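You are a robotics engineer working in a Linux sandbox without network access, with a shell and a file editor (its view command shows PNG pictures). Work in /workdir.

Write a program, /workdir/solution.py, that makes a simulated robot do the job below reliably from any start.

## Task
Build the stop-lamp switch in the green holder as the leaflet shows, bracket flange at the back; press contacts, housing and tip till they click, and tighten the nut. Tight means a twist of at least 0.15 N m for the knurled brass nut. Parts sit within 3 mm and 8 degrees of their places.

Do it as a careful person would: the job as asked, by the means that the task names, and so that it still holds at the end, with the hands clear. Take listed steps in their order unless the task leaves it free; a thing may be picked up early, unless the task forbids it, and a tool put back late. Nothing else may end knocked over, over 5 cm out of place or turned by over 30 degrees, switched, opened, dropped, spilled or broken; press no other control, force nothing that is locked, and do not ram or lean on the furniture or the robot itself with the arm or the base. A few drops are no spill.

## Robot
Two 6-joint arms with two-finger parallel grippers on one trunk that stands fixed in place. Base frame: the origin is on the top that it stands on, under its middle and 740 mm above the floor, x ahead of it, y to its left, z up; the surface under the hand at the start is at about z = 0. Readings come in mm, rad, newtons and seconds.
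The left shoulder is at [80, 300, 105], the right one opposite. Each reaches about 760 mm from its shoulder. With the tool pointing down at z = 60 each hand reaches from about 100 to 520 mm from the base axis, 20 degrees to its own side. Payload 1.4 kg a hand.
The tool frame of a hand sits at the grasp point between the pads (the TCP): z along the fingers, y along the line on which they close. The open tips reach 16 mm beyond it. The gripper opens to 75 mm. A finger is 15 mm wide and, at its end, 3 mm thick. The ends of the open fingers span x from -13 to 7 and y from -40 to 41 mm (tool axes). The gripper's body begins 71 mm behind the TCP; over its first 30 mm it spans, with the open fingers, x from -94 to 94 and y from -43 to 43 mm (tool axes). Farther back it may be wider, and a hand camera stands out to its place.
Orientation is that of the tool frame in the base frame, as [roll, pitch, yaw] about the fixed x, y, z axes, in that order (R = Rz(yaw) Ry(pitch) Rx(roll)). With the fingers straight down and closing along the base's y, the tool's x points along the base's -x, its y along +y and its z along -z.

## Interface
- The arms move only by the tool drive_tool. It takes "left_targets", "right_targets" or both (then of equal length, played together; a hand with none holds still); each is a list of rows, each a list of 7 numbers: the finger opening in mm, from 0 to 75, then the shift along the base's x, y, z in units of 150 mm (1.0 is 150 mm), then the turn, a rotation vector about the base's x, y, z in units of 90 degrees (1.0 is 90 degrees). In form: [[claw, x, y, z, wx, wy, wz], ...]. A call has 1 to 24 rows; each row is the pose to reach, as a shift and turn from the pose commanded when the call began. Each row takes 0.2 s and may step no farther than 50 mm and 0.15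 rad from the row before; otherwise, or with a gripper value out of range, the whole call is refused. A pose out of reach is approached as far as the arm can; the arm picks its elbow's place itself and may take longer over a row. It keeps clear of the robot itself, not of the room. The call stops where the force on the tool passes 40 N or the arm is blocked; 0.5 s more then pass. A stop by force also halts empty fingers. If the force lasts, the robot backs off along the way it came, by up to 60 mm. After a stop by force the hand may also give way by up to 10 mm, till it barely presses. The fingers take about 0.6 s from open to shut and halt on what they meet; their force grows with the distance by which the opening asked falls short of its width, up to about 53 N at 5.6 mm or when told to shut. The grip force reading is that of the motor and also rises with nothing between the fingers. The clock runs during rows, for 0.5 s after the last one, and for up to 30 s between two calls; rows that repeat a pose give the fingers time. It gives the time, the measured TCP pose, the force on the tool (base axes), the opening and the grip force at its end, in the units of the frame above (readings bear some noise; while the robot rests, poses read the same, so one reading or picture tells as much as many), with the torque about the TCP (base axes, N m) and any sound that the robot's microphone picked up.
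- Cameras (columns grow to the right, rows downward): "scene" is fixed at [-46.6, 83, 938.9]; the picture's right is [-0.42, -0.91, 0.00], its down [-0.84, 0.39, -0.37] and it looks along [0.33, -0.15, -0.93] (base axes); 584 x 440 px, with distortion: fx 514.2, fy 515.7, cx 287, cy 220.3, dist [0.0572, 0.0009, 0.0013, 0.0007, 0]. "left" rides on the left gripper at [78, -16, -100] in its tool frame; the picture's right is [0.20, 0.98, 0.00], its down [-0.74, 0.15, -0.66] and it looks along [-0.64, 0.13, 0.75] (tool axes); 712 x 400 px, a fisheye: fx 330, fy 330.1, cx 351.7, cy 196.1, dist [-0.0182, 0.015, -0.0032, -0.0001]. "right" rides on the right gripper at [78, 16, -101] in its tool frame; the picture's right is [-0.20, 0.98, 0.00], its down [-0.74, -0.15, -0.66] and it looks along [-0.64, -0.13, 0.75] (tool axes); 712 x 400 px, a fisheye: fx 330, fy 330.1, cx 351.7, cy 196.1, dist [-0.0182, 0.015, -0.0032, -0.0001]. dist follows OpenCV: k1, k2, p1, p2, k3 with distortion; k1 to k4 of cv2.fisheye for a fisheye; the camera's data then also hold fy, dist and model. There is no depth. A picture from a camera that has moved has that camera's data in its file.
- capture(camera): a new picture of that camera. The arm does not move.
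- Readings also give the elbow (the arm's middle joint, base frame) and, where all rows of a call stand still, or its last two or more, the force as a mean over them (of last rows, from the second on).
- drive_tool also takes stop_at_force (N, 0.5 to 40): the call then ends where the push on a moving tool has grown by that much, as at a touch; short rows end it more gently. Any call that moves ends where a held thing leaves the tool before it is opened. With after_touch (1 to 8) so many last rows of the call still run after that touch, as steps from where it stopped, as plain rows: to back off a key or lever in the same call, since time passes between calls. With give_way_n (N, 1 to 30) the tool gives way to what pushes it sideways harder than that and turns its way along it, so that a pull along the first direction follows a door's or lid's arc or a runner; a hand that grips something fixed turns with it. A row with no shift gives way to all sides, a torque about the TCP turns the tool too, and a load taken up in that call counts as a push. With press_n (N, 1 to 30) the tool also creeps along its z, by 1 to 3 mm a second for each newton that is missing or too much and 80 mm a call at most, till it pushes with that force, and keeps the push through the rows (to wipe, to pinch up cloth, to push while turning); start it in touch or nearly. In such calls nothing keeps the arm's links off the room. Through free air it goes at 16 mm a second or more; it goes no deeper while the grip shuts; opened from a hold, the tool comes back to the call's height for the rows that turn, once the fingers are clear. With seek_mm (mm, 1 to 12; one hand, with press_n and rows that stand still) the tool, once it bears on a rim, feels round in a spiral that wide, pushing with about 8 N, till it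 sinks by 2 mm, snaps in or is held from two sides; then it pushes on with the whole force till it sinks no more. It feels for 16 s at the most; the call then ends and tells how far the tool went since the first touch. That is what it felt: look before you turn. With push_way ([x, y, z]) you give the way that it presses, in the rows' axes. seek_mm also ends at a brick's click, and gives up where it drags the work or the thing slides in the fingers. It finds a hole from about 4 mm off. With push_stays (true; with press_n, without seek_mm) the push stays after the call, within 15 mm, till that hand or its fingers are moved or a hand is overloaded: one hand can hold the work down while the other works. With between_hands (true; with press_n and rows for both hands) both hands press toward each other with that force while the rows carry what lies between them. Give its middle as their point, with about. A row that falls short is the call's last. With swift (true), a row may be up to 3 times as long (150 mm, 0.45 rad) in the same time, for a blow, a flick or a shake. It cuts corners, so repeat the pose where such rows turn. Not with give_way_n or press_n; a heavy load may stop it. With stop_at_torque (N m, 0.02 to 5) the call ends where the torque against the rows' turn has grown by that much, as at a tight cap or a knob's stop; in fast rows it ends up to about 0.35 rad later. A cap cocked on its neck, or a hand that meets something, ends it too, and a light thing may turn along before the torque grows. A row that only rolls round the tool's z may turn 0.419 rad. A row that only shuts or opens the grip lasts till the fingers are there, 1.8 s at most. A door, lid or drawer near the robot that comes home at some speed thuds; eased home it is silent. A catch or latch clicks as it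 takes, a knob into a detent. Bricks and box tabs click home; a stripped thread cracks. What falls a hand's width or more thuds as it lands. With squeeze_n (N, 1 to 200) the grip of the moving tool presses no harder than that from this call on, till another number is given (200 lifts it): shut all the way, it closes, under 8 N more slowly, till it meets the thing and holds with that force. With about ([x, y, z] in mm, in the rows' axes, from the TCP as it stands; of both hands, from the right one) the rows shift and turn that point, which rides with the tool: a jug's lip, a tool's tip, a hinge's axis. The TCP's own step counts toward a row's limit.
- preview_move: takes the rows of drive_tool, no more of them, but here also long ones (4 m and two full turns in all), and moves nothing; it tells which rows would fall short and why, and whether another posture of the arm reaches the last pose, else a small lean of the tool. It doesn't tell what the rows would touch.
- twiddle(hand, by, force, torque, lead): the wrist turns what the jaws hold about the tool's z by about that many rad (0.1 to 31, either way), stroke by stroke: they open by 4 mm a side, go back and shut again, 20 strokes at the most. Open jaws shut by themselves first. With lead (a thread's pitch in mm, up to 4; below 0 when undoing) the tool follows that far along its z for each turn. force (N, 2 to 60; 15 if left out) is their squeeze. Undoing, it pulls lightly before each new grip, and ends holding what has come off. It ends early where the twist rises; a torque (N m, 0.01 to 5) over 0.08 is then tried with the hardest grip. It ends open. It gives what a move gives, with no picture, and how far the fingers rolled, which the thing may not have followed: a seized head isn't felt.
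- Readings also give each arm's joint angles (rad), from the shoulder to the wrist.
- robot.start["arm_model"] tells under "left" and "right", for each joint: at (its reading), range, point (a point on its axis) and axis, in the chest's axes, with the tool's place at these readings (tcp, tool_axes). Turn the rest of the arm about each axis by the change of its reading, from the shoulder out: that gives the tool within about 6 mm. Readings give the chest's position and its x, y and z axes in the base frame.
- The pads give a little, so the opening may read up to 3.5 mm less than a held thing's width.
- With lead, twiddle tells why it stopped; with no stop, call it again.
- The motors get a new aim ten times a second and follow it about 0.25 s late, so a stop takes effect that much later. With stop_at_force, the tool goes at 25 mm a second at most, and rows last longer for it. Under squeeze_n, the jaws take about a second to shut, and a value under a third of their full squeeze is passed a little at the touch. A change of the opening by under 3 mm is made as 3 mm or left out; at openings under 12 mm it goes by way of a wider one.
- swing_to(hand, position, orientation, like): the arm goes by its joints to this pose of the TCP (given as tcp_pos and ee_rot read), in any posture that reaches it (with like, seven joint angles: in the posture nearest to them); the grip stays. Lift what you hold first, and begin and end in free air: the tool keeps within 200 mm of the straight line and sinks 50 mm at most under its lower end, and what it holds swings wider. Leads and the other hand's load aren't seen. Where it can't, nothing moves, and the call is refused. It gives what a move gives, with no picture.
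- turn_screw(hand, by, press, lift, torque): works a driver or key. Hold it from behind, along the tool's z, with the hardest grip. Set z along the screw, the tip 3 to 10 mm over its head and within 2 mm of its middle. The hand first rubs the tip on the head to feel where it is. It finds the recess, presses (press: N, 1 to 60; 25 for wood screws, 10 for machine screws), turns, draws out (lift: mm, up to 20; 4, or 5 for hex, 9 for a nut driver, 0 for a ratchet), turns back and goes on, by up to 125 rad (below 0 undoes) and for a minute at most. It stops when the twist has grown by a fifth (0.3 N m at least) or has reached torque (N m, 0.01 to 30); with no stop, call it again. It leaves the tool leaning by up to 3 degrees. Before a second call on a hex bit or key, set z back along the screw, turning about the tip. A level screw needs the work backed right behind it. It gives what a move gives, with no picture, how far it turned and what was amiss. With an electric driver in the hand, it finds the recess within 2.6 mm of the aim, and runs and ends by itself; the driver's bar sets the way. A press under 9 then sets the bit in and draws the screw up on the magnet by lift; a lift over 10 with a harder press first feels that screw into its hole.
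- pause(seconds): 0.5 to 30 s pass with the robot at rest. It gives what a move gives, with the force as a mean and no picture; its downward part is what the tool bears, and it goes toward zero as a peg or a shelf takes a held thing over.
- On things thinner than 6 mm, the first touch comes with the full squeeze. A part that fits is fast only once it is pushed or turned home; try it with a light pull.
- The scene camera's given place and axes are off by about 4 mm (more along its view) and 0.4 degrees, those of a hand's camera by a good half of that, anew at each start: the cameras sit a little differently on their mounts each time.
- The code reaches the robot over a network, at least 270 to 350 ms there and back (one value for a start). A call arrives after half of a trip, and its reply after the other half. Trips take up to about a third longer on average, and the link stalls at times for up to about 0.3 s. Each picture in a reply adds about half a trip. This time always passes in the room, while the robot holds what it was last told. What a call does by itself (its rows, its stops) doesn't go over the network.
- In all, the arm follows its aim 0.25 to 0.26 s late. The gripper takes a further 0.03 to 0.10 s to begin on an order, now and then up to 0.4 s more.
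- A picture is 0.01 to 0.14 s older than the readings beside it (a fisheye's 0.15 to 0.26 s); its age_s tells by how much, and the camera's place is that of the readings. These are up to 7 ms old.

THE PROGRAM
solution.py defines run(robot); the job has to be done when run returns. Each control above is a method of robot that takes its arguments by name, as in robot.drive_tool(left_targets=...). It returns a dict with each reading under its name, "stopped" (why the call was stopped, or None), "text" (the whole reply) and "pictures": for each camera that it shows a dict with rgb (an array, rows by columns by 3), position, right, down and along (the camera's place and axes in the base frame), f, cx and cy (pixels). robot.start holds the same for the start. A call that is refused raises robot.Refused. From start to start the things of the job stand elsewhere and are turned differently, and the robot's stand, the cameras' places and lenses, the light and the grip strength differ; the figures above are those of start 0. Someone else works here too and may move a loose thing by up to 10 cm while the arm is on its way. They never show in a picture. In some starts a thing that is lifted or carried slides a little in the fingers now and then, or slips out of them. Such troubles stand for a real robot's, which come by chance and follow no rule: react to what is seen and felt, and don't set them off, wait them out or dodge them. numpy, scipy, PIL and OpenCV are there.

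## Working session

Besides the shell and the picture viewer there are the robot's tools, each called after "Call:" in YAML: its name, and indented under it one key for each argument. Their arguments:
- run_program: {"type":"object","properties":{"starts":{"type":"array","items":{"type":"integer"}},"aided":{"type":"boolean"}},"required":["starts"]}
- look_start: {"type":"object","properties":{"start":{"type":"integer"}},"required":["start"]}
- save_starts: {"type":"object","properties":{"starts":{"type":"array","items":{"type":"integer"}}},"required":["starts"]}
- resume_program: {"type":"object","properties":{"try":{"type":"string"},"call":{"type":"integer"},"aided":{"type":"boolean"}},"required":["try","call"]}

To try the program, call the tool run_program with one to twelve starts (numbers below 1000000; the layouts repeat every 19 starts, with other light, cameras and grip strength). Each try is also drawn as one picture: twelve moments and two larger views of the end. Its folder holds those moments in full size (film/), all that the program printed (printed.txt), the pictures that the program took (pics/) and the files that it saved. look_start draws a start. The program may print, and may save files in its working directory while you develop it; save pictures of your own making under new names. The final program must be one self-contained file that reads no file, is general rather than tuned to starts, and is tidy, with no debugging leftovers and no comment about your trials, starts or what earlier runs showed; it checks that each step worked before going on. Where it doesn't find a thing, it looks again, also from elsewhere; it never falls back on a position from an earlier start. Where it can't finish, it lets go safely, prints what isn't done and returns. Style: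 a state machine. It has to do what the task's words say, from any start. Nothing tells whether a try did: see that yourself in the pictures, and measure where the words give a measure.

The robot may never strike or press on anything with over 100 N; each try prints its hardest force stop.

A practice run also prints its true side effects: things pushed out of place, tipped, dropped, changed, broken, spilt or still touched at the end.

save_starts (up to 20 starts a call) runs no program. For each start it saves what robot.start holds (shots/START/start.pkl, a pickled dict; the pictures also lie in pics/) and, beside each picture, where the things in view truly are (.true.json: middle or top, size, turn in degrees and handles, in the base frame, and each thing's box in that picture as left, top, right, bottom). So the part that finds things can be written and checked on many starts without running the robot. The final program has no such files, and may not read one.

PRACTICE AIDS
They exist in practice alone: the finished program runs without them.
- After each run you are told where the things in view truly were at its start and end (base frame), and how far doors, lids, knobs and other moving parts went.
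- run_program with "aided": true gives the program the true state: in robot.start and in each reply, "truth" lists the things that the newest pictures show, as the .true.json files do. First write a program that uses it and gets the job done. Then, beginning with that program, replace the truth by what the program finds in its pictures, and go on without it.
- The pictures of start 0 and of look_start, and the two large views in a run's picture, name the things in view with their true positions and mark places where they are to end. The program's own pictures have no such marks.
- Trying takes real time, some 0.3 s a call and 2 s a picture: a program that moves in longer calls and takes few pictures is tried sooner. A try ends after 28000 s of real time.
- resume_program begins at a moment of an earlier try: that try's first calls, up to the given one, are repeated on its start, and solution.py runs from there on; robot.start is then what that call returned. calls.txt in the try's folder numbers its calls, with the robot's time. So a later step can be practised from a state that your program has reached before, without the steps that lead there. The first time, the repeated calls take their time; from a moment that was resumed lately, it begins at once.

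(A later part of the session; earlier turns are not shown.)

```bash
cd /workdir; for s in 69 79 71 77; do echo "=== $s"; awk '/== find spring/{p=1} p' runs/039_start$s/log.txt | cut -c1-260 | head -75; done
```

```text
=== 69
[206] == find spring t=393 cpu=77 mem=273
[206] way 1.4 6952 26 {right <36.0 150.4 -0.2 t0 y120> c0.0 lean0 cl120 w8 o17 d0.0 tip[ 0.  -0.8  9.2]} {right <0.2 0.2 29.1 t0 y0> c1.4 lean0 cl1 w8 o13 d4.5 tip[ 0.  -0.8  9.2]}
[210] sight 0.74 [] True (-0.4 0.3 -0.1 | 0.0 -0.1 -0.0)
[211] take 9.5 (0.5 0.3 0.0 | 0.0 -0.0 -0.1)
[212] sight 0.83 [] True (0.3 0.1 0.1 | 0.0 -0.1 -0.0)
[213] take 1.0 (0.5 0.6 -0.2 | -0.2 0.1 -0.2)
[214] sight 0.9 [] True (0.1 0.1 0.2 | 0.0 0.1 0.0)
[215] take 0.0 (-0.6 -0.0 -0.4 | 0.1 -0.1 -0.1)
[217] shut 7.3 8.2 37.4
[219] weigh 1 0.9 0.9 29 (0.1 -0.1 0.0 | 0.3 0.3 -0.0) 7.3
[219] carry {right <0.2 0.2 29.1 t0 y0> c1.4 lean0 cl1 w8 o13 d4.5 tip[ 0.  -0.8  9.2]}
[224] host base 0.86 342 (0.1 0.1 0.0 | -0.1 -0.1 -0.3)
[224] weigh 2 0.85 0.49 74 (1.3 0.1 -2.0 | -0.2 -0.3 0.0) 7.3
[225] moves 48:0.3,1.5,0.4
[225] == insert spring t=439 cpu=81 mem=273
[228] moves 43:0.1,0.4,-0.1
[228] host base 0.86 330 (0.0 0.1 0.0 | 0.1 -0.0 -0.1)
[228] weigh 2 0.81 0.59 74 (-0.2 -0.1 0.1 | 0.4 -0.6 -0.0) 7.3
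[236] moves 42:-0.9,-0.3,0.5 41:0.0,0.3,-0.5 40:-0.3,0.2,-0.4 39:1.0,0.5,-1.3 38:1.0,0.5,-0.2 37:0.2,-0.3,-0.1 35:0.4,-0.2,0.9(5N) 34:0.2,0.1,1.7(8N)
[236] stall 0 -2.8
[239] moves 43:0.6,0.2,0.3
[239] host base 0.86 323 (-0.0 0.1 -0.0 | -0.0 -0.0 -0.1)
[239] weigh 2 0.85 0.58 67 (0.1 0.1 0.0 | -0.9 -0.2 -0.0) 7.3
[247] moves 42:-0.1,-0.3,-0.2 40:-1.0,-0.3,-0.8 39:0.1,1.1,0.1 38:-0.2,0.4,-0.8 37:-0.3,0.3,-0.5 36:0.4,0.4,0.4 35:-0.3,0.2,0.7 34:-0.4,0.3,1.5(6N)
[247] stall 0 -3.0
[250] moves 43:0.2,0.0,1.2
[250] host base 0.85 326 (-0.0 0.0 -0.0 | 0.1 -0.1 0.1)
[250] weigh 2 0.85 0.45 71 (0.2 0.1 -0.2 | 0.3 0.2 0.1) 7.3
[259] moves 42:0.6,0.2,1.4 41:-1.2,-1.3,-0.6 40:-0.7,-0.1,-1.0 39:-0.4,0.5,-1.2 38:-0.4,0.9,-0.9 36:-0.1,1.0,-0.2 35:-0.0,1.2,0.4(4N) 34:0.1,1.1,1.1(8N) 34:-0.4,0.8,1.9(10N)
[259] sunk to (-0.4 0.8 6.4 | 0.1 -0.0 0.1)
[263] check spring 0.62 0.52 104 (0.0 0.0 -0.2 | 0.0 -0.7 -0.0) <0.2 0.4 28.8 t1 y-0>
=== 79
[202] == find spring t=371 cpu=73 mem=278
[202] way 1.4 7162 17 {right <-63.1 30.9 -0.2 t0 y90> c0.0 lean0 cl90 w8 o17 d0.0 tip[ 0.  -0.8  9.2]} {right <0.4 -0.0 29.0 t0 y-180> c1.4 lean0 cl-179 w8 o13 d4.5 tip[ 0.  -0.8  9.2]}
[206] sight 0.73 [] True (-0.0 0.0 -0.0 | 0.0 -0.1 -0.0)
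[208] take 9.5 (-0.8 -0.5 -0.6 | -0.1 0.0 0.1)
[209] sight 0.0 [] True (0.0 0.0 0.0 | 0.0 -0.0 -0.0)
[209] TROUBLE take it isn't where it was
[209] == recover spring t=391 cpu=76 mem=278
[211] == audit spring t=397 cpu=76 mem=278
[216] check spring 0.5 0.0 123 (1.5 1.3 2.8 | -2.0 2.2 0.0) <1.9 1.3 31.8 t3 y0>
[216] check spring 0.56 0.0 138 (1.6 1.3 7.4 | -1.6 1.3 -0.0) <2.1 1.3 36.4 t2 y0>
[216] == find spring t=408 cpu=77 mem=278
[218] locate spring 9 [(0.57, '<-127.2 87.6 4.0 t90 y-134>'), (0.31, '<-68.5 74.4 8.9 t90 y90>'), (0.28, '<-58.1 90.5 25.4 t90 y78>')]
[222] register right 1 0.85 1138 (-0.6 2.0 -2.8 | -0.6 -0.2 -0.3)
[222] inspect spring 0.63 <-126.2 87.4 4.0 t90 y-138>
[222] way 18.7 60522 198 {right <-135.6 97.7 4.0 t90 y-138> c4.9 lean30 cl-137 w8 o17 d0.0 tip[ 0.   1.2 13.5]} {right <-173.8 15.2 14.3 t162 y-166> c12.3 lean43 cl-166 w8 o17 d5.0 tip[ 0.   1.2 13.5]} {right <-173.8 10.9 -0.2 t0 y45> c0.0 lean0 cl45 w8 o17 d0
[224] sight 0.55 [] True (-1.3 -0.3 -0.0 | 0.0 0.0 -0.0)
[226] take 12.5 (-0.7 0.7 -0.2 | 0.3 0.3 0.1)
[227] sight 0.62 [] True (-0.1 0.3 -0.1 | 0.0 0.0 0.5)
[229] take 1.0 (-1.1 1.4 -3.3 | 0.6 0.2 -0.3)
[230] sight 0.57 [] True (-0.1 0.0 -0.0 | 0.0 0.0 0.6)
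[232] take 0.0 (-0.3 0.8 -3.8 | 0.5 0.5 -0.3)
[235] moves 4:0.5,-0.9,2.2(15N)
[235] ground 3.954309207604272 [-6.3  6.7 15.1]
[249] shut 7.6 8.2 42.1
[251] weigh 1 0.52 0.36 19 (1.2 0.0 1.0 | -0.1 0.2 0.1) 7.6
[251] weigh 1 0.65 0.21 17 (0.3 -0.1 -0.7 | -0.2 -3.3 0.2) 7.6
[251] carry {right <-173.8 15.2 14.3 t162 y-166> c12.3 lean43 cl-166 w8 o17 d5.0 tip[ 0.   1.2 13.5]}
[251] == put_down spring t=475 cpu=88 mem=305
[253] weigh 1 0.83 0.32 18 (0.0 -0.1 -0.0 | -0.3 -0.4 0.4) 7.6
[257] moves 20:-2.2,-0.8,0.7(10N) 19:-2.0,0.2,1.4(16N)
[257] == find spring t=493 cpu=89 mem=305
[259] locate spring 8 [(0.77, '<-175.7 12.0 -0.2 t0 y-0>'), (0.37, '<-34.0 -14.8 4.0 t90 y-177>'), (0.32, '<117.0 84.8 4.0 t90 y-171>')]
[263] inspect spring 0.73 <-175.3 12.5 -0.2 t0 y-0>
[263] way 1.4 7331 17 {right <-175.3 12.5 -0.2 t0 y105> c0.0 lean0 cl105 w8 o17 d0.0 tip[ 0.  -0.8  9.2]} {right <0.4 -0.0 29.0 t0 y-180> c1.4 lean0 cl-179 w8 o13 d4.5 tip[ 0.  -0.8  9.2]}
[265] sight 0.77 [] True (0.5 0.1 0.2 | 0.0 -0.0 -0.0)
[266] take 9.5 (1.0 0.2 0.2 | -0.4 -0.3 -0.1)
[267] sight 0.78 [] True (-0.3 0.0 -0.3 | -0.0 -0.1 -0.0)
[268] take 1.0 (-0.1 -0.2 0.1 | -0.2 -0.1 0.2)
[269] sight 0.77 [] True (-0.0 0.0 -0.2 | -0.0 -0.1 -0.0)
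[270] take 0.0 (-0.2 -0.2 0.5 | 0.1 -0.1 0.3)
[272] shut 7.6 8.2 30.0
[274] weigh 1 0.82 0.61 33 (0.0 -0.4 0.1 | 0.4 -0.3 -0.2) 7.6
[274] carry {right <0.4 -0.0 29.0 t0 y-180> c1.4 lean0 cl-179 w8 o13 d4.5 tip[ 0.  -0.8  9.2]}
[279] host base 0.81 349 (0.0 -0.0 0.0 | -0.1 -0.1 -0.0)
[279] weigh 2 0.83 0.72 65 (1.0 0.2 -1.9 | 0.1 -1.3 0.2) 7.6
[279] way 6.4 20524 35 {right <-173.8 10.9 -0.2 t0 y45> c5.0 lean2 cl45 w8 o13 d0.0 tip[ 0.1 -3.8  6.6]} {right <-173.8 10.9 -0.2 t0 y45> c0.0 lean0 cl45 w8 o17 d0.0 tip[ 0.  -0.8  9.2]} {right <0.4 -0.0 29.0 t0 y-180> c1.4 lean0 cl-179 w8 o13 d4.5 tip[ 0.  -0
[279] carry {right <-173.8 10.9 -0.2 t0 y45> c5.0 lean2 cl45 w8 o13 d0.0 tip[ 0.1 -3.8  6.6]}
[279] == put_down spring t=525 cpu=97 mem=305
[283] weigh 1 0.77 0.39 36 (-0.0 -0.1 0.0 | 0.3 0.1 -0.1) 7.6
[290] moves 6:-0.3,-0.4,-1.0 4:0.3,-0.4,-0.7 3:-0.8,0.0,-0.6 1:-0.5,-0.2,0.5(6N) 0:-1.2,-0.2,1.2(9N)
[290] == find spring t=563 cpu=98 mem=305
[290] way 1.4 7317 17 {right <-173.8 10.9 -0.2 t0 y45> c0.0 lean0 cl45 w8 o17 d0.0 tip[ 0.  -0.8  9.2]} {right <0.4 -0.0 29.0 t0 y-180> c1.4 lean0 cl-179 w8 o13 d4.5 tip[ 0.  -0.8  9.2]}
[292] sight 0.73 [] True (0.5 -2.0 0.5 | -0.0 -0.0 0.0)
[293] take 9.5 (-0.4 0.5 0.4 | 0.3 -0.0 0.4)
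[294] sight 0.65 [] True (0.2 -0.4 -0.0 | -0.1 -0.1 -0.0)
[295] take 1.0 (0.3 0.7 0.5 | 0.4 -0.3 -0.0)
[296] sight 0.8 [] True (-0.4 -0.3 0.5 | 0.1 -0.0 0.0)
[299] take 0.0 (-0.4 -0.3 -0.3 | -0.1 0.2 0.1)
[301] shut 7.3 8.2 42.9
[303] weigh 1 0.88 0.5 27 (-0.8 -0.6 -0.5 | 1.0 -0.1 -0.2) 7.3
[303] carry {right <0.4 -0.0 29.0 t0 y-180> c1.4 lean0 cl-179 w8 o13 d4.5 tip[ 0.  -0.8  9.2]}
[308] host base 0.8 351 (0.1 0.0 -0.0 | -0.0 -0.1 -0.1)
[308] weigh 2 0.77 0.59 58 (1.6 0.4 -2.5 | -0.9 -0.0 0.2) 7.3
[308] way 6.4 20524 35 {right <-173.8 10.9 -0.2 t0 y45> c5.0 lean0 cl45 w8 o13 d0.0 tip[ 0.1 -2.8  6.6]} {right <-173.8 10.9 -0.2 t0 y45> c0.0 lean0 cl45 w8 o17 d0.0 tip[ 0.  -0.8  9.2]} {right <0.5 -0.0 29.0 t0 y180> c1.4 lean0 cl-180 w8 o13 d4.5 tip[ 0.  -0.
[308] carry {right <-173.8 10.9 -0.2 t0 y45> c5.0 lean0 cl45 w8 o13 d0.0 tip[ 0.1 -2.8  6.6]}
[308] == put_down spring t=589 cpu=104 mem=305
[312] weigh 1 0.75 0.49 28 (-0.2 -0.2 0.0 | -0.1 -0.6 -0.2) 7.3
[320] moves 6:-0.7,0.8,-0.0 4:-1.1,-0.4,-0.7 3:-0.6,-0.2,-0.2 1:0.7,-0.4,-0.5 0:0.1,-0.2,0.6(7N) -1:0.1,0.1,1.7(11N)
[320] == find spring t=628 cpu=104 mem=305
[320] way 1.4 7317 17 {right <-173.8 10.9 -0.2 t0 y45> c0.0 lean0 cl45 w8 o17 d0.0 tip[ 0.  -0.8  9.2]} {right <0.5 -0.0 29.0 t0 y180> c1.4 lean0 cl-180 w8 o13 d4.5 tip[ 0.  -0.8  9.2]}
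[322] sight 0.69 [] True (0.8 -1.0 0.3 | 0.0 -0.0 -0.0)
[324] take 9.5 (-0.8 -0.7 0.3 | 0.1 0.1 0.1)
[325] sight 0.64 [] True (-0.2 -0.7 0.1 | -0.1 0.0 -0.0)
[326] take 1.0 (0.2 0.9 0.6 | 0.3 -0.0 0.0)
[327] register right 4 0.72 341 (-0.8 0.0 0.4 | 0.0 0.1 0.2)
=== 71
[207] == find spring t=370 cpu=74 mem=274
[207] way 1.5 5659 22 {right <-7.4 -157.6 -0.2 t0 y135> c0.0 lean0 cl135 w8 o17 d0.0 tip[ 0.  -0.8  9.2]} {right <-0.0 -0.1 29.1 t0 y179> c1.5 lean0 cl179 w8 o13 d4.5 tip[ 0.  -0.8  9.2]}
[209] sight 0.72 [] True (0.2 -0.3 0.0 | 0.0 -0.0 0.0)
[210] take 9.5 (-0.2 -0.1 1.0 | -0.3 -0.0 0.2)
[211] sight 0.77 [] True (0.4 0.2 0.0 | 0.0 -0.1 0.0)
[212] take 1.0 (-0.0 0.7 -0.2 | 0.1 -0.1 0.1)
[213] register right 4 0.71 492 (-0.1 -0.2 -0.8 | 0.1 -0.2 0.0)
[213] sight 0.85 [] True (0.3 0.2 0.0 | -0.1 -0.1 0.0)
[214] take 0.0 (0.5 -0.1 0.4 | -0.0 -0.2 -0.1)
[216] shut 7.8 8.2 30.8
[218] weigh 1 0.87 0.59 23 (-0.8 -0.1 -0.3 | -0.0 -1.0 -0.0) 7.8
[218] carry {right <-0.0 -0.1 29.1 t0 y179> c1.5 lean0 cl179 w8 o13 d4.5 tip[ 0.  -0.8  9.2]}
[223] register left 4 0.71 485 (0.6 0.2 1.5 | -0.1 -0.6 -0.2)
[223] host base 0.72 349 (0.1 0.1 0.1 | -0.0 0.1 -0.4)
[223] weigh 2 0.7 0.56 55 (1.0 0.1 -2.3 | 0.0 2.7 -0.0) 7.8
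[223] way 6.6 20581 42 {right <-167.1 10.4 -0.2 t0 y45> c5.0 lean1 cl45 w8 o13 d0.0 tip[-0.  -0.6  6.2]} {right <-167.1 10.4 -0.2 t0 y45> c0.0 lean0 cl45 w8 o17 d0.0 tip[ 0.  -0.8  9.2]} {right <0.1 0.0 29.2 t0 y179> c1.6 lean0 cl179 w8 o13 d4.5 tip[ 0.  -0.8 
[223] carry {right <-167.1 10.4 -0.2 t0 y45> c5.0 lean1 cl45 w8 o13 d0.0 tip[-0.  -0.6  6.2]}
[223] == put_down spring t=393 cpu=81 mem=274
[225] weigh 1 0.72 0.5 25 (0.2 -0.0 -0.0 | 0.2 0.7 -0.0) 7.8
[232] moves 6:-2.0,-1.5,-1.3 4:-0.1,-0.9,-0.1 3:1.3,0.0,0.6 1:0.3,-0.2,0.7 0:0.1,0.0,1.5(6N)
[232] == find spring t=423 cpu=81 mem=274
[232] way 1.6 7384 24 {right <-167.1 10.4 -0.2 t0 y45> c0.0 lean0 cl45 w8 o17 d0.0 tip[ 0.  -0.8  9.2]} {right <0.1 0.0 29.2 t0 y179> c1.6 lean0 cl179 w8 o13 d4.5 tip[ 0.  -0.8  9.2]}
[234] sight 0.59 [] True (0.5 -0.0 0.1 | -0.0 -0.0 0.0)
[235] take 9.5 (1.0 0.6 0.6 | 0.1 -0.3 0.1)
[236] register right 4 0.71 468 (-0.2 0.9 1.1 | -0.2 0.2 -0.3)
[236] sight 0.64 [] True (-0.3 -0.4 0.2 | -0.1 0.1 0.0)
[239] take 1.0 (0.5 -0.1 -0.4 | -0.1 0.1 0.2)
[240] register right 4 0.71 398 (0.9 0.2 0.3 | -0.1 0.1 -0.2)
[240] sight 0.66 [] True (-0.2 0.2 0.5 | 0.1 0.0 -0.0)
[245] take 0.0 (-0.4 0.5 0.4 | 0.3 0.2 -0.2)
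[247] shut 7.6 8.2 43.8
[249] weigh 1 0.75 0.36 28 (-0.7 -0.5 -0.5 | 0.7 -0.0 -0.2) 7.6
[249] carry {right <0.1 0.0 29.2 t0 y179> c1.6 lean0 cl179 w8 o13 d4.5 tip[ 0.  -0.8  9.2]}
[252] register left 4 0.69 485 (0.6 -1.1 1.1 | -0.2 -0.3 -0.0)
[252] host base 0.78 349 (-0.0 0.1 0.0 | 0.0 -0.1 -0.1)
[252] weigh 2 0.68 0.63 50 (2.0 0.4 -3.4 | -0.5 2.5 0.2) 7.6
[252] way 6.6 20591 44 {right <-167.1 10.4 -0.2 t0 y45> c5.0 lean3 cl45 w8 o13 d0.0 tip[ 0.  -3.2  4.8]} {right <-167.1 10.4 -0.2 t0 y45> c0.0 lean0 cl45 w8 o17 d0.0 tip[ 0.  -0.8  9.2]} {right <0.1 0.1 29.2 t0 y179> c1.6 lean0 cl179 w8 o13 d4.5 tip[ 0.  -0.8 
[252] carry {right <-167.1 10.4 -0.2 t0 y45> c5.0 lean3 cl45 w8 o13 d0.0 tip[ 0.  -3.2  4.8]}
[252] == put_down spring t=453 cpu=87 mem=274
[254] weigh 1 0.65 0.35 30 (0.1 0.0 0.0 | 0.2 0.2 0.1) 7.6
[261] moves 6:0.1,-0.1,-0.9 4:-0.3,-0.0,-1.1 3:-0.0,0.4,-0.5 1:0.3,0.6,0.4 0:0.2,0.4,1.2(6N)
[261] == find spring t=476 cpu=88 mem=274
[261] way 1.6 7384 26 {right <-167.1 10.4 -0.2 t0 y45> c0.0 lean0 cl45 w8 o17 d0.0 tip[ 0.  -0.8  9.2]} {right <0.1 0.1 29.2 t0 y179> c1.6 lean0 cl179 w8 o13 d4.5 tip[ 0.  -0.8  9.2]}
[263] sight 0.69 [] True (0.9 0.2 0.1 | -0.0 -0.0 -0.0)
[264] take 9.5 (1.1 -0.1 1.0 | 0.3 -0.5 0.1)
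[265] sight 0.58 [] True (0.0 -0.2 0.2 | 0.0 -0.0 0.0)
[266] take 1.0 (-0.1 -0.4 0.5 | 0.0 0.1 -0.3)
[267] register right 4 0.7 385 (0.2 0.1 0.6 | 0.0 0.2 -0.2)
[267] sight 0.66 [] True (-0.1 -0.2 -0.1 | -0.1 0.0 -0.0)
[270] take 0.0 (-0.2 -0.1 0.3 | -0.0 0.1 0.2)
[272] shut 7.6 8.2 29.1
[274] weigh 1 0.82 0.47 28 (-0.7 -0.6 -0.4 | 0.8 -0.5 -0.3) 7.6
[274] carry {right <0.1 0.1 29.2 t0 y179> c1.6 lean0 cl179 w8 o13 d4.5 tip[ 0.  -0.8  9.2]}
[277] register left 4 0.71 485 (0.4 -0.8 0.4 | -0.0 -0.0 -0.0)
[277] host base 0.75 346 (0.1 -0.0 0.0 | 0.1 -0.0 -0.0)
[277] weigh 2 0.49 0.47 50 (-0.0 -0.1 -0.2 | -0.8 -0.9 -0.1) 7.6
[277] weigh 2 0.67 0.76 50 (2.5 0.5 -4.8 | -1.3 -4.9 0.0) 7.6
[277] way 6.7 20601 42 {right <-167.1 10.4 -0.2 t0 y45> c5.1 lean6 cl44 w8 o13 d0.0 tip[ 0.2 -3.8  3. ]} {right <-167.1 10.4 -0.2 t0 y45> c0.0 lean0 cl45 w8 o17 d0.0 tip[ 0.  -0.8  9.2]} {right <0.1 0.1 29.2 t0 y179> c1.6 lean0 cl179 w8 o13 d4.5 tip[ 0.  -0.8 
[277] carry {right <-167.1 10.4 -0.2 t0 y45> c5.1 lean6 cl44 w8 o13 d0.0 tip[ 0.2 -3.8  3. ]}
[277] == put_down spring t=502 cpu=95 mem=274
[279] weigh 1 0.73 0.5 30 (-0.0 0.0 0.0 | 0.8 -0.3 0.2) 7.6
[286] moves 6:-1.2,-0.3,-1.0 4:0.1,0.5,-0.3 3:-0.0,-0.3,-0.6(4N) 1:-1.1,-0.1,0.2(8N) 0:-0.8,0.1,1.3(8N)
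[286] == find spring t=526 cpu=95 mem=274
[286] way 1.6 7393 24 {right <-167.1 10.4 -0.2 t0 y45> c0.0 lean0 cl45 w8 o17 d0.0 tip[ 0.  -0.8  9.2]} {right <0.1 0.1 29.2 t0 y179> c1.6 lean0 cl179 w8 o13 d4.5 tip[ 0.  -0.8  9.2]}
[288] sight 0.69 [] True (0.6 0.1 0.0 | -0.0 -0.0 -0.0)
[289] take 9.5 (-0.9 0.2 0.2 | 0.2 0.2 -0.0)
[290] sight 0.7 [] True (-0.2 -0.4 -0.1 | 0.0 -0.1 -0.0)
[291] take 1.0 (-0.7 0.1 0.1 | 0.2 -0.0 0.2)
[292] register right 4 0.71 391 (-0.3 0.4 0.5 | -0.0 0.1 -0.0)
[292] sight 0.73 [] True (-0.3 -0.4 -0.0 | -0.0 0.1 -0.0)
[294] take 0.0 (0.6 -0.2 0.3 | 0.1 0.1 -0.2)
[296] shut 7.6 8.2 43.7
[298] weigh 1 0.88 0.5 28 (-0.1 -0.7 0.0 | 1.1 -0.6 -0.2) 7.6
[298] carry {right <0.1 0.1 29.2 t0 y179> c1.6 lean0 cl179 w8 o13 d4.5 tip[ 0.  -0.8  9.2]}
[301] host base 0.76 346 (0.0 0.0 -0.0 | 0.0 -0.1 -0.1)
=== 77
[203] == find spring t=368 cpu=77 mem=277
[203] way 1.6 6527 27 {right <39.5 123.5 -0.2 t0 y-120> c0.0 lean0 cl-120 w8 o17 d0.0 tip[ 0.  -0.8  9.2]} {right <-0.1 -0.2 29.1 t0 y180> c1.6 lean0 cl-180 w8 o13 d4.5 tip[ 0.  -0.8  9.2]}
[207] sight 0.7 [] True (-0.5 1.0 0.1 | 0.1 -0.0 0.0)
[208] take 9.5 (-0.3 -0.6 -1.3 | 0.0 0.1 -0.2)
[209] sight 0.79 [] True (0.0 0.0 -0.0 | 0.1 -0.1 -0.0)
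[210] take 1.0 (-0.9 1.1 0.8 | -0.0 0.1 0.1)
[211] sight 0.79 [] True (-0.1 0.1 -0.1 | 0.1 0.1 0.0)
[217] take 0.0 (0.2 0.5 -1.3 | 0.2 -0.0 -0.0)
[219] shut 7.8 8.2 45.3
[221] weigh 1 0.87 0.53 35 (0.6 -0.4 0.4 | 0.7 -0.1 -0.1) 7.8
[221] carry {right <-0.1 -0.2 29.1 t0 y180> c1.6 lean0 cl-180 w8 o13 d4.5 tip[ 0.  -0.8  9.2]}
[226] host base 0.74 330 (0.4 0.0 -0.0 | 0.0 -0.0 -0.4)
[226] weigh 2 0.81 0.54 69 (1.6 0.5 -2.5 | -0.9 -1.3 0.2) 7.8
[227] moves 48:0.3,-0.0,0.5
[227] == insert spring t=419 cpu=83 mem=277
[230] moves 43:-1.2,0.3,-0.7
[230] host base 0.77 305 (-0.0 0.0 0.0 | -0.0 -0.1 -0.3)
[230] weigh 2 0.74 0.67 61 (-0.1 0.0 0.1 | 0.1 -0.5 0.0) 7.8
[238] moves 41:1.1,0.2,1.1 40:0.1,1.5,-0.4 39:0.0,-0.0,0.4 38:0.2,0.2,1.0 37:-0.7,-0.7,-1.1(4N) 36:-0.8,-0.7,-0.3(6N) 35:-0.8,-0.7,0.8(5N) 34:-0.7,-0.6,1.6(6N)
[238] stall 0 -2.9
[241] moves 43:-0.2,-0.2,-0.4
[241] host base 0.76 308 (-0.4 -0.2 0.0 | 0.1 -0.4 0.4)
[241] weigh 2 0.85 0.55 58 (-0.2 -0.0 0.2 | 0.1 -0.7 -0.0) 7.8
[249] moves 41:-1.2,-0.4,0.0 40:-0.3,-0.5,0.1 39:0.7,0.1,0.4 38:0.4,0.3,0.2 37:1.2,-0.4,0.5 35:1.2,0.4,1.3 34:0.4,0.5,1.2 34:1.1,-0.1,1.8(8N)
[249] sunk to (1.1 -0.1 6.3 | -0.2 -0.3 0.1)
[253] check spring 0.67 0.7 97 (0.4 -0.0 0.2 | -0.5 -0.3 0.0) <0.0 -0.4 29.3 t1 y-0>
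```

```bash
cd /workdir && ls runs/039_start71/snap | grep spring | grep jpg | tr '\n' ' '; cat sheet.py | head -30; python3 sheet.py a 3 1 - runs/039_start71/snap/0218_spring*.jpg runs/039_start71/snap/0223_spring*.jpg runs/039_start71/snap/0252_spring*.jpg runs/039_start71/snap/0277_spring*.jpg runs/039_start69/snap/0224_spring*.jpg runs/039_start77/snap/0226_spring*.jpg
```

```text
0209_spring_take.jpg 0211_spring_take.jpg 0213_spring_take.jpg 0218_spring_grasp.jpg 0223_spring_align.jpg 0225_spring_put_down.jpg 0234_spring_take.jpg 0236_spring_take.jpg 0240_spring_take.jpg 0249_spring_grasp.jpg 0252_spring_align.jpg 0254_spring_put_down.jpg 0263_spring_take.jpg 0265_spring_take.jpg 0267_spring_take.jpg 0274_spring_grasp.jpg 0277_spring_align.jpg 0279_spring_put_down.jpg 0288_spring_take.jpg 0290_spring_take.jpg 0292_spring_take.jpg 0298_spring_grasp.jpg 0301_spring_align.jpg 0303_spring_put_down.jpg 0311_spring_take.jpg 0313_spring_take.jpg 0315_spring_take.jpg 0321_spring_grasp.jpg 0324_spring_align.jpg 0326_spring_put_down.jpg 0334_spring_take.jpg 0337_spring_take.jpg 0339_spring_take.jpg 0344_spring_grasp.jpg 0347_spring_align.jpg 0349_spring_put_down.jpg 0358_spring_take.jpg 0361_spring_take.jpg 0363_spring_take.jpg 0371_spring_grasp.jpg 0374_spring_align.jpg 0376_spring_put_down.jpg 0384_spring_take.jpg 0387_spring_take.jpg 0389_spring_take.jpg 0395_spring_grasp.jpg 0398_spring_align.jpg 0400_spring_put_down.jpg 0408_spring_take.jpg 0410_spring_take.jpg 0412_spring_take.jpg 0424_spring_audit.jpg 0430_spring_find.jpg 0432_spring_take.jpg 0435_spring_take.jpg 0437_spring_take.jpg 0442_spring_grasp.jpg 0445_spring_align.jpg 0449_spring_insert.jpg 0462_spring_check.jpg import sys,cv2,numpy as np,glob,os
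# sheet.py out cols scale x0,y0,x1,y1 files...
out,cols,sc,box=sys.argv[1],int(sys.argv[2]),float(sys.argv[3]),sys.argv[4]
ims=[]
for f in sys.argv[5:]:
    im=cv2.imread(f)
    if box!='-':
        x0,y0,x1,y1=map(int,box.split(','));im=im[y0:y1,x0:x1]
    im=cv2.resize(im,None,fx=sc,fy=sc,interpolation=cv2.INTER_CUBIC)
    cv2.putText(im,os.path.basename(f)[:-4],(3,16),0,0.55,(0,0,255),2);ims.append(im)
h=max(i.shape[0] for i in ims);w=max(i.shape[1] for i in ims)
ims=[cv2.copyMakeBorder(i,0,h-i.shape[0],0,w-i.shape[1],0) for i in ims]
while len(ims)%cols: ims.append(ims[0]*0)
cv2.imwrite('v/'+out+'.png',np.vstack([np.hstack(ims[k:k+cols]) for k in range(0,len(ims),cols)]))
```

View /workdir/v/a.png

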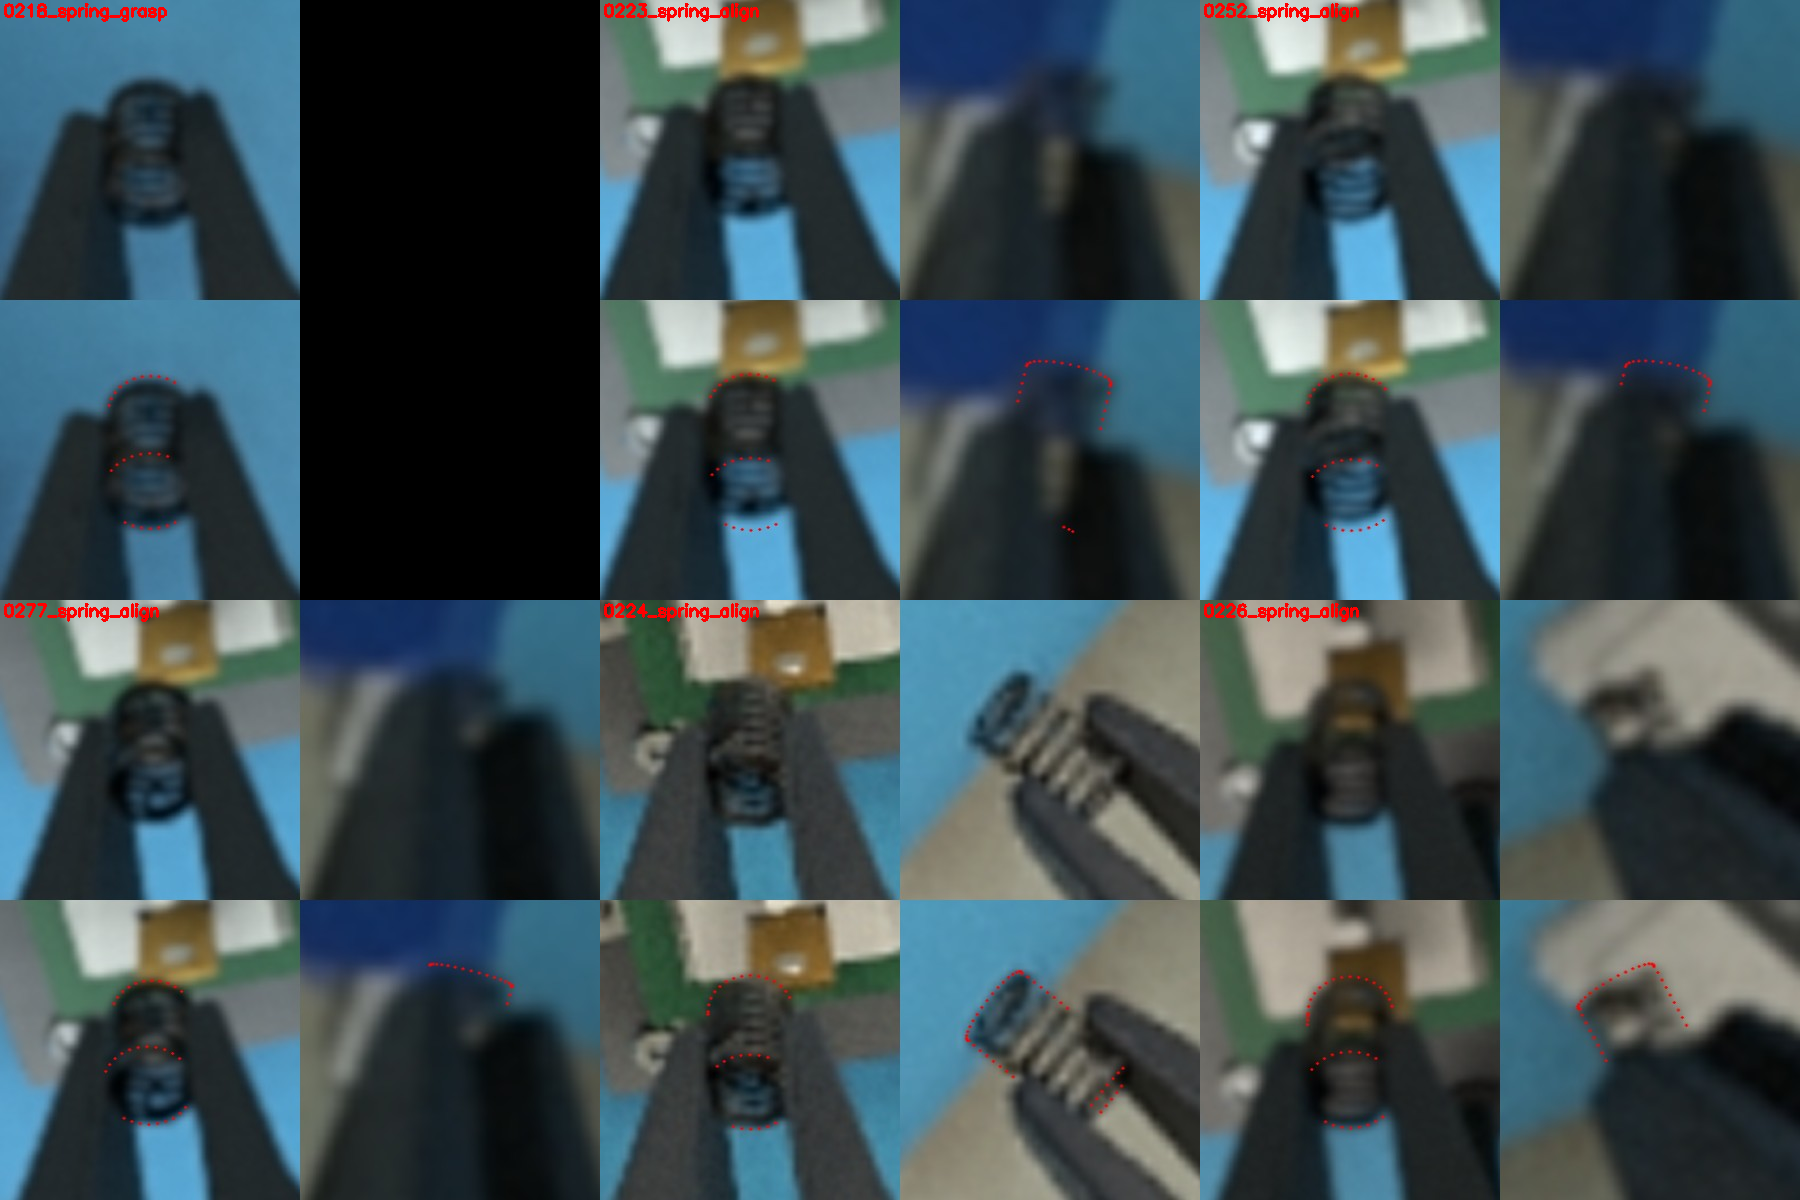

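```bash
cd /workdir && for s in 69 79 71 77; do echo "=== $s"; grep -E "mount|== find|weigh 2|errors" runs/039_start$s/log.txt | awk '/== find/{print; n=0; next} /weigh/{if(n++<1)print; next} {print}' | cut -c1-150 | head -14; done; ls runs | tr '\n' ' '; awk '/== find spring/{p=1} p' runs/039_start71/log.txt | awk '/\[40[0-9]\]/{p=1} p' | cut -c1-220 | head -50
```

```text
=== 69
[2] right mount [  80.77   15.94 -101.18]
[4] left mount [  79.23  -17.08 -102.44]
[21] errors left 8 [-0.   0.2  0.5 -0.2  0.5 -0.3  0.3 -0.1 -0.  -0.7  0.3 -1.2 -0.2 -0.4 -0.  -1.  -1.4]
[50] errors right 8 [ 0.2 -0.1  0.  -0.3  0.2 -0.5 -0.2 -0.1 -0.1  0.   0.  -0.7  0.4 -1.5 -0.1 -1.  -1.2]
[68] == find base t=124 cpu=61 mem=272
[86] weigh 2 0.77 0.98 496 (0.8 0.2 -1.0 | -0.6 0.6 -0.2) 27.1
[107] == find rightcontact t=219 cpu=67 mem=273
[130] weigh 2 0.89 0.93 105 (0.5 -0.0 -0.5 | -0.1 0.3 -2.2) 8.5
[158] == find leftcontact t=310 cpu=73 mem=273
[181] weigh 2 0.91 0.81 98 (0.6 0.2 -1.5 | -0.5 -0.3 -1.7) 8.5
[206] == find spring t=393 cpu=77 mem=273
[224] weigh 2 0.85 0.49 74 (1.3 0.1 -2.0 | -0.2 -0.3 0.0) 7.3
=== 79
[2] right mount [ 76.72  16.83 -99.75]
[4] left mount [ 77.15 -15.69 -98.67]
[21] errors left 8 [ 0.1  0.4 -0.   0.7  1.6 -2.4  0.2 -0.1  0.2  0.1 -0.2 -1.2 -0.1 -0.8  0.4 -0.  -0.1]
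[50] errors right 8 [ 0.7  0.1 -0.   0.1  1.5 -0.8  0.1 -0.   0.1  0.3 -0.1 -0.4 -0.  -1.  -0.1  0.1  1. ]
[68] == find base t=124 cpu=59 mem=278
[83] weigh 2 0.8 0.53 446 (0.4 0.0 -0.6 | 0.0 0.2 -0.3) 27.1
[103] == find rightcontact t=212 cpu=64 mem=278
[130] weigh 2 0.94 0.25 96 (0.9 0.0 -1.5 | 0.4 -0.2 -0.6) 8.2
[156] == find leftcontact t=296 cpu=70 mem=278
[177] weigh 2 0.96 0.62 92 (0.8 0.2 -1.4 | -0.5 -0.4 -0.9) 8.2
[202] == find spring t=371 cpu=73 mem=278
[216] == find spring t=408 cpu=77 mem=278
[257] == find spring t=493 cpu=89 mem=305
[279] weigh 2 0.83 0.72 65 (1.0 0.2 -1.9 | 0.1 -1.3 0.2) 7.6
=== 71
[2] right mount [ 77.41  15.27 -97.83]
[4] left mount [  80.47  -16.56 -101.11]
[21] errors left 8 [ 0.1  0.3  0.2 -0.1  0.6  0.6  0.1 -0.1 -0.2 -0.4 -0.1 -1.8 -0.8 -1.1 -0.1 -1.   0.8]
[50] errors right 8 [-0.1 -0.   0.4  1.3  0.1  0.5  0.1 -0.2 -0.4 -0.1 -0.  -0.6 -0.3 -1.5  0.1  0.6  0.6]
[68] == find base t=120 cpu=56 mem=274
[85] weigh 2 0.73 0.51 450 (1.0 0.0 -1.3 | 0.2 0.8 -0.1) 27.1
[106] == find rightcontact t=211 cpu=63 mem=274
[131] weigh 2 0.89 0.16 91 (0.7 0.1 -1.2 | -0.1 0.2 -1.4) 8.3
[156] == find leftcontact t=289 cpu=69 mem=274
[181] weigh 2 0.83 0.61 103 (0.6 0.2 -0.8 | -0.5 -0.1 -1.2) 8.3
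[207] == find spring t=370 cpu=74 mem=274
[223] weigh 2 0.7 0.56 55 (1.0 0.1 -2.3 | 0.0 2.7 -0.0) 7.8
[232] == find spring t=423 cpu=81 mem=274
[252] weigh 2 0.68 0.63 50 (2.0 0.4 -3.4 | -0.5 2.5 0.2) 7.6
=== 77
[2] right mount [  80.47   15.34 -101.86]
[4] left mount [ 77.52 -17.11 -99.39]
[21] errors left 8 [ 0.4  0.5  0.   0.9  1.6 -2.7  0.4 -0.  -0.1 -0.2  0.1 -2.  -0.4 -1.7  0.4  0.1 -0.1]
[50] errors right 8 [ 0.2 -0.1 -0.1 -1.6  0.2  0.7 -0.4  0.1 -0.1  0.   0.1 -0.7 -0.  -0.4  0.1 -2.4  0.2]
[68] == find base t=122 cpu=62 mem=277
[83] weigh 2 0.67 0.8 474 (-0.2 0.4 0.1 | -1.2 -0.7 -0.3) 32.9
[105] == find rightcontact t=207 cpu=68 mem=277
[125] weigh 2 0.94 0.4 88 (0.1 0.1 -0.4 | -0.1 -0.1 -0.9) 8.4
[149] == find leftcontact t=281 cpu=73 mem=277
[177] weigh 2 0.85 0.6 105 (0.6 0.3 -1.2 | -0.2 -0.8 0.7) 8.4
[203] == find spring t=368 cpu=77 mem=277
[226] weigh 2 0.81 0.54 69 (1.6 0.5 -2.5 | -0.9 -1.3 0.2) 7.8
020_start0 021_start20 021_start21 021_start22 021_start23 021_start24 021_start25 022_start23 023_start20 024_start26 024_start27 024_start28 024_start29 024_start30 024_start31 025_start32 025_start33 025_start34 025_start35 025_start36 025_start37 025_start40 025_start42 025_start47 026_start47 027_start38 027_start39 027_start41 027_start43 027_start46 027_start52 027_start53 027_start61 027_start66 028_start44 028_start45 028_start48 028_start49 028_start50 028_start51 028_start54 028_start55 028_start57 029_start49 030_start49 031_start49 032_start49 033_start20 033_start21 033_start22 033_start24 033_start26 033_start29 033_start30 033_start31 033_start33 034_start56 034_start58 034_start63 034_start70 034_start72 034_start74 034_start76 034_start80 034_start85 035_start12 035_start26 035_start32 035_start58 035_start6 035_start70 036_start59 036_start60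 036_start62 036_start64 036_start65 036_start67 036_start77 036_start89 036_start99 037_start68 037_start69 037_start71 037_start73 037_start75 037_start78 037_start79 037_start81 037_start82 039_start69 039_start71 039_start77 039_start79 [400] weigh 1 0.81 0.54 24 (-0.1 -0.1 -0.0 | 0.7 0.2 0.1) 7.4
[406] moves 6:-0.2,-0.8,-0.2 4:0.2,-0.3,-0.3 3:0.5,0.0,-0.2 1:0.5,0.0,0.7(6N)
[406] == find spring t=774 cpu=138 mem=274
[406] way 1.6 7393 24 {right <-167.1 10.4 -0.2 t0 y45> c0.0 lean0 cl45 w8 o17 d0.0 tip[ 0.  -0.8  9.2]} {right <0.1 0.0 29.2 t0 y179> c1.6 lean0 cl179 w8 o13 d4.5 tip[ 0.  -0.8  9.2]}
[408] sight 0.71 [] True (1.7 -0.0 0.2 | -0.0 -0.1 -0.0)
[409] take 9.5 (-0.8 0.5 0.2 | 0.4 0.0 0.3)
[410] register right 4 0.72 492 (-0.8 0.8 1.5 | -0.0 0.3 0.0)
[410] sight 0.66 [] True (-0.1 -0.7 0.0 | -0.1 -0.0 0.0)
[411] take 1.0 (-0.8 0.3 0.9 | 0.1 -0.1 0.3)
[412] register right 4 0.7 389 (-0.5 0.9 0.7 | -0.1 0.1 -0.1)
[412] sight 0.76 [] True (-0.4 -0.2 0.1 | -0.0 0.1 -0.0)
[415] take 0.0 (-0.4 -0.3 -0.4 | 0.1 -0.0 -0.0)
[416] STOPPED drive_tool stopped in row 1 (right hand): the force on the tool passed its limit at 40 N (the readings are from after the stop); the commanded pose is now the measured one
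[416] EXTRA drive_tool {'stopped in row 1 (right hand)': 'the force on the tool passed its limit at 40 N (the readings are from after the stop); the commanded pose is now the measured one'}
[416] TROUBLE grasp stopped in row 1 (right hand): the force on the tool passed its limit at 40 N (the readings are from after the stop); the commanded pose is now the measured one
[416] == recover spring t=790 cpu=141 mem=274
[418] == audit spring t=795 cpu=141 mem=274
[424] check spring 0.4 0.0 126 (1.5 1.0 3.1 | -1.8 2.4 0.0) <1.7 1.1 32.3 t3 y-1>
[424] check spring 0.41 0.0 157 (1.9 0.8 8.5 | -0.7 1.5 -0.0) <2.0 0.9 37.8 t2 y-1>
[424] == find spring t=809 cpu=142 mem=274
[426] locate spring 4 [(0.71, '<-165.0 10.6 -0.2 t0 y0>'), (0.14, '<-67.2 78.6 4.0 t90 y89>'), (0.08, '<66.3 78.4 4.0 t90 y-131>')]
[430] inspect spring 0.72 <-165.3 11.6 -0.2 t0 y0>
[430] way 1.6 7385 26 {right <-165.3 11.6 -0.2 t0 y150> c0.0 lean0 cl150 w8 o17 d0.0 tip[ 0.  -0.8  9.2]} {right <0.1 0.0 29.2 t0 y179> c1.6 lean0 cl179 w8 o13 d4.5 tip[ 0.  -0.8  9.2]}
[432] sight 0.73 [] True (0.3 -0.8 -0.0 | 0.0 -0.0 0.0)
[434] take 9.5 (0.3 1.0 0.7 | 0.2 -0.1 -0.1)
[435] sight 0.75 [] True (0.2 0.0 -0.0 | 0.1 -0.1 -0.0)
[436] take 1.0 (0.4 0.3 -0.0 | 0.2 0.1 -0.2)
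[437] sight 0.78 [] True (0.1 -0.1 -0.3 | 0.1 -0.1 -0.0)
[438] take 0.0 (-0.5 -0.0 -0.4 | -0.3 -0.1 -0.2)
[440] shut 7.6 8.2 37.1
[442] weigh 1 0.85 0.56 26 (-1.5 -0.2 -0.6 | 0.2 -1.9 -0.1) 7.6
[442] carry {right <0.1 0.0 29.2 t0 y179> c1.6 lean0 cl179 w8 o13 d4.5 tip[ 0.  -0.8  9.2]}
[445] register left 4 0.72 476 (-0.1 -0.1 -0.1 | -0.0 -0.0 0.0)
[445] host base 0.77 347 (-0.0 0.0 0.0 | -0.0 -0.1 0.0)
[445] weigh 2 0.77 0.61 64 (0.3 0.1 -0.9 | 0.1 -1.4 0.1) 7.6
[446] moves 48:-0.9,0.8,0.4
[446] == insert spring t=852 cpu=150 mem=274
[449] moves 43:-0.2,-0.9,-0.5
[449] register left 4 0.66 476 (-0.1 0.2 0.3 | 0.0 0.0 -0.0)
[449] host base 0.74 315 (0.1 -0.0 -0.0 | 0.0 0.0 0.0)
[449] weigh 2 0.72 0.84 58 (0.1 0.0 -0.1 | 0.4 0.1 0.1) 7.6
[458] moves 42:-0.1,-0.1,-0.7 41:0.1,0.1,-0.5 40:0.1,1.1,-0.5 39:0.2,0.5,-0.3 38:0.2,0.5,0.8 37:-0.3,-0.7,-2.3 36:-0.4,-1.1,-1.8(5N) 34:-0.3,-0.8,-0.6 34:-0.8,-0.4,-0.4
[458] sunk to (-0.8 -0.4 4.1 | 0.2 -0.0 0.1)
[462] register left 4 0.68 475 (0.1 -0.1 0.1 | 0.0 0.0 0.0)
[462] check spring 0.57 0.51 123 (-0.7 -0.6 1.7 | 0.8 0.3 -0.0) <-0.5 -0.5 30.9 t1 y-1>
```

```bash
cd /workdir && sed -n 1,60p src/g_plan.py; grep -n "def register" -A42 src/f_find.py
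```

```text
# ---------------------------------------------------------------------------- choosing grips

FINGER_MARKS = [(6, 3, TIP), (1, 3, TIP), (TIP_BACK, 3, TIP), (6, 4.5, 4), (-13, 3.5, 7), (-22, 4, -2), (6, 6.5, -10)]
STOPOVER_COST = 5.0


class Site:
    """A pose in which a part is taken or left, the lift above it and how far it may fall.

    A part that is left on an edge tips over into another site.
    """

    def __init__(self, name, kind, place, lift, drop=0.0, final=False, lean_cost=1.0, margin=3, tips_to=None):
        self.name, self.kind, self.place, self.tips_to = name, kind, place, tips_to
        self.lift, self.drop, self.final, self.lean_cost, self.margin = lift, drop, final, lean_cost, margin
        self.toll = 0 if final else STOPOVER_COST
        if tips_to:
            self.toll += 1.5 + 3 * norm(gap(place, tips_to.place)[3:])

    def holds(self, bench, arm, grips, takes):
        """The holds that pass the quick tests; takes tells whether for taking, for leaving or for both."""
        poses = np.array([grip.pose for grip in grips])
        widths = np.array([grip.width for grip in grips])
        result = []
        for place in self.kind.variants(self.place):
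            tools, rooms = place @ poses, {}
            ends = (tools[:, 2, :3] @ FINGER_ENDS.T).min(axis=1) + tools[:, 2, 3]
            ends = ends - np.abs(tools[:, 2, 1]) * (widths / 2 + 2) + self.drop
            hand = (tools[:, 2, :3] @ HAND_ENDS.T).min(axis=1) + tools[:, 2, 3]
            upright = np.flatnonzero((tools[:, 2, 2] < -0.48) & (np.abs(tools[:, 2, 1]) < 0.5)
                                     & (ends > -0.3) & (hand > self.margin))
            for index, doubt in zip(upright, self.crowding(bench, tools[upright], widths[upright])):
                tool = tools[index]
                attitude = (self, arm, *tool[:3, :2].round(2).ravel())
                if attitude not in rooms:
                    rooms[attitude] = min(arm.true.room(arm.true.guess(shifted(tool, lift * Z)) - arm.true.errors[:6])
                                          for lift in (0, self.lift))
                if rooms[attitude] > 0.01:
                    lean = np.arccos(min(1, -tool[2, 2])) / (25 * DEG)
                    cost = self.lean_cost * lean ** 2 + 6 * max(0, 0.16 - rooms[attitude]) + 2 * abs(tool[2, 1])
                    result += [Hold(attitude, grips[index], place, taking, cost, doubt) for taking in takes]
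        return result

    def crowding(self, bench, tools, widths):
        """A quick guess of what the things round the site add to the cost of each pose of the tool."""
        marks = np.array([(x, side * y, z) for x, y, z in FINGER_MARKS for side in (-1, 1)])
        local = marks + np.sign(marks * Y) * (widths[:, None, None] / 2 + 3)
        points = local @ tools[:, :3, :3].transpose(0, 2, 1) + tools[:, None, :3, 3] + (4 + self.drop) * Z
        gaps = np.full(len(tools), 8.0)
        for shape, place in bench.near(self.place[:3, 3], self.kind.size / 2 + 40, (self.name,)):
            apart = shape.distance(carry(inverse(place), points.reshape(-1, 3)))
            gaps = np.minimum(gaps, apart.reshape(-1, len(marks)).min(axis=1))
        return 0.6 * (4 - gaps).clip(0) + 4 * (gaps < -1)


class Hold:
    """One grip on a part at one site, to take it or to leave it there, and what that costs."""

41:def register(bench, view, names=("holder", "rack", "stand"), rough=False):
42-    """Fits a hand camera's pose to the fixtures in its picture; False if they don't show."""
43-    others = [thing for name, thing in bench.things.items() if name not in names] + bench.loads()
44-    fixtures = [bench.things[name] for name in names if name in bench.things]
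45-    counts = [len(view.seen_edges(*thing, others)[0]) * (norm(thing[1][:3, 3] - view.eye) < 330)
46-              for thing in fixtures]
47-    if sum(counts) < 70 and not rough:
48-        return False
49-    clearest = fixtures[int(np.argmax(counts))]
50-    fixtures = [thing for thing, count in zip(fixtures, counts) if count or rough]
51-    prior, fits = view.pose, []
52-    for depth, radius in ((0, 56), (-7, 56), (7, 56)) if rough else ((0, 0), (0, 16), (-3, 16), (3, 16)):
53-        view.pose = shifted(prior, depth * unit(clearest[1][:3, 3] - prior[:3, 3]))
54-        if radius:
55-            aim_camera(view, *clearest, radius, np.arange(-8, 9, 2) * DEG if rough else (0,))
56-        firmness = stiffness(12, 0.06) if rough else stiffness(2, 0.01)
57-        fits.append(fit_camera(view, fixtures, firmness, others, prior=None if rough else prior))
58-        if fits[-1].agreement > 0.78:
59-            break
60-    fit = max(fits, key=lambda f: f.agreement)
61-    view.registered = fit.agreement > 0.55 and fit.count > 70
62-    view.pose = fit.pose if view.registered else prior
63-    if fit.agreement < 0.72 or norm(gap(fit.pose, prior)[:3]) > 2.2: note("register", view.arm.side, len(fits), round(fit.agreement, 2), fit.count, show(gap(fit.pose, prior)))  # dev
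64-    if view.registered:
65-        view.arm.learn(view, fit.information)
66-    return view.registered
67-
68-
69-def colour_of(bench, view, kind, name):
70-    """Where a picture has the kind's colour, where it is open, and where known things have it too."""
71-    known = [thing for key, thing in bench.things.items() if key != name]
72-    trunk = cv2.dilate(view.mask([thing for thing in known if thing[0] in (MAST, FOOT)]), np.ones((11, 11), np.uint8))
73-    opened = np.float32(1 - (cv2.dilate(view.mask(view.hands()) | trunk, np.ones((7, 7), np.uint8)) | view.blind))
74-    alike = view.mask(known, tint=kind.tint)
75-    if kind.tint == "white":
76-        alike |= view.mask(known, tint="grey")
77-    alike = np.float32(cv2.dilate(alike, np.ones((3, 3), np.uint8)))
78-    return view.tint(kind.tint) * opened * (1 - alike), opened, alike
79-
80-
81-def seeds(bench, view, kind, name, rest):
82-    """Places, at the height of a resting thing's middle, where a picture shows a patch that may be it."""
83-    colour = colour_of(bench, view, kind, name)[0]
```

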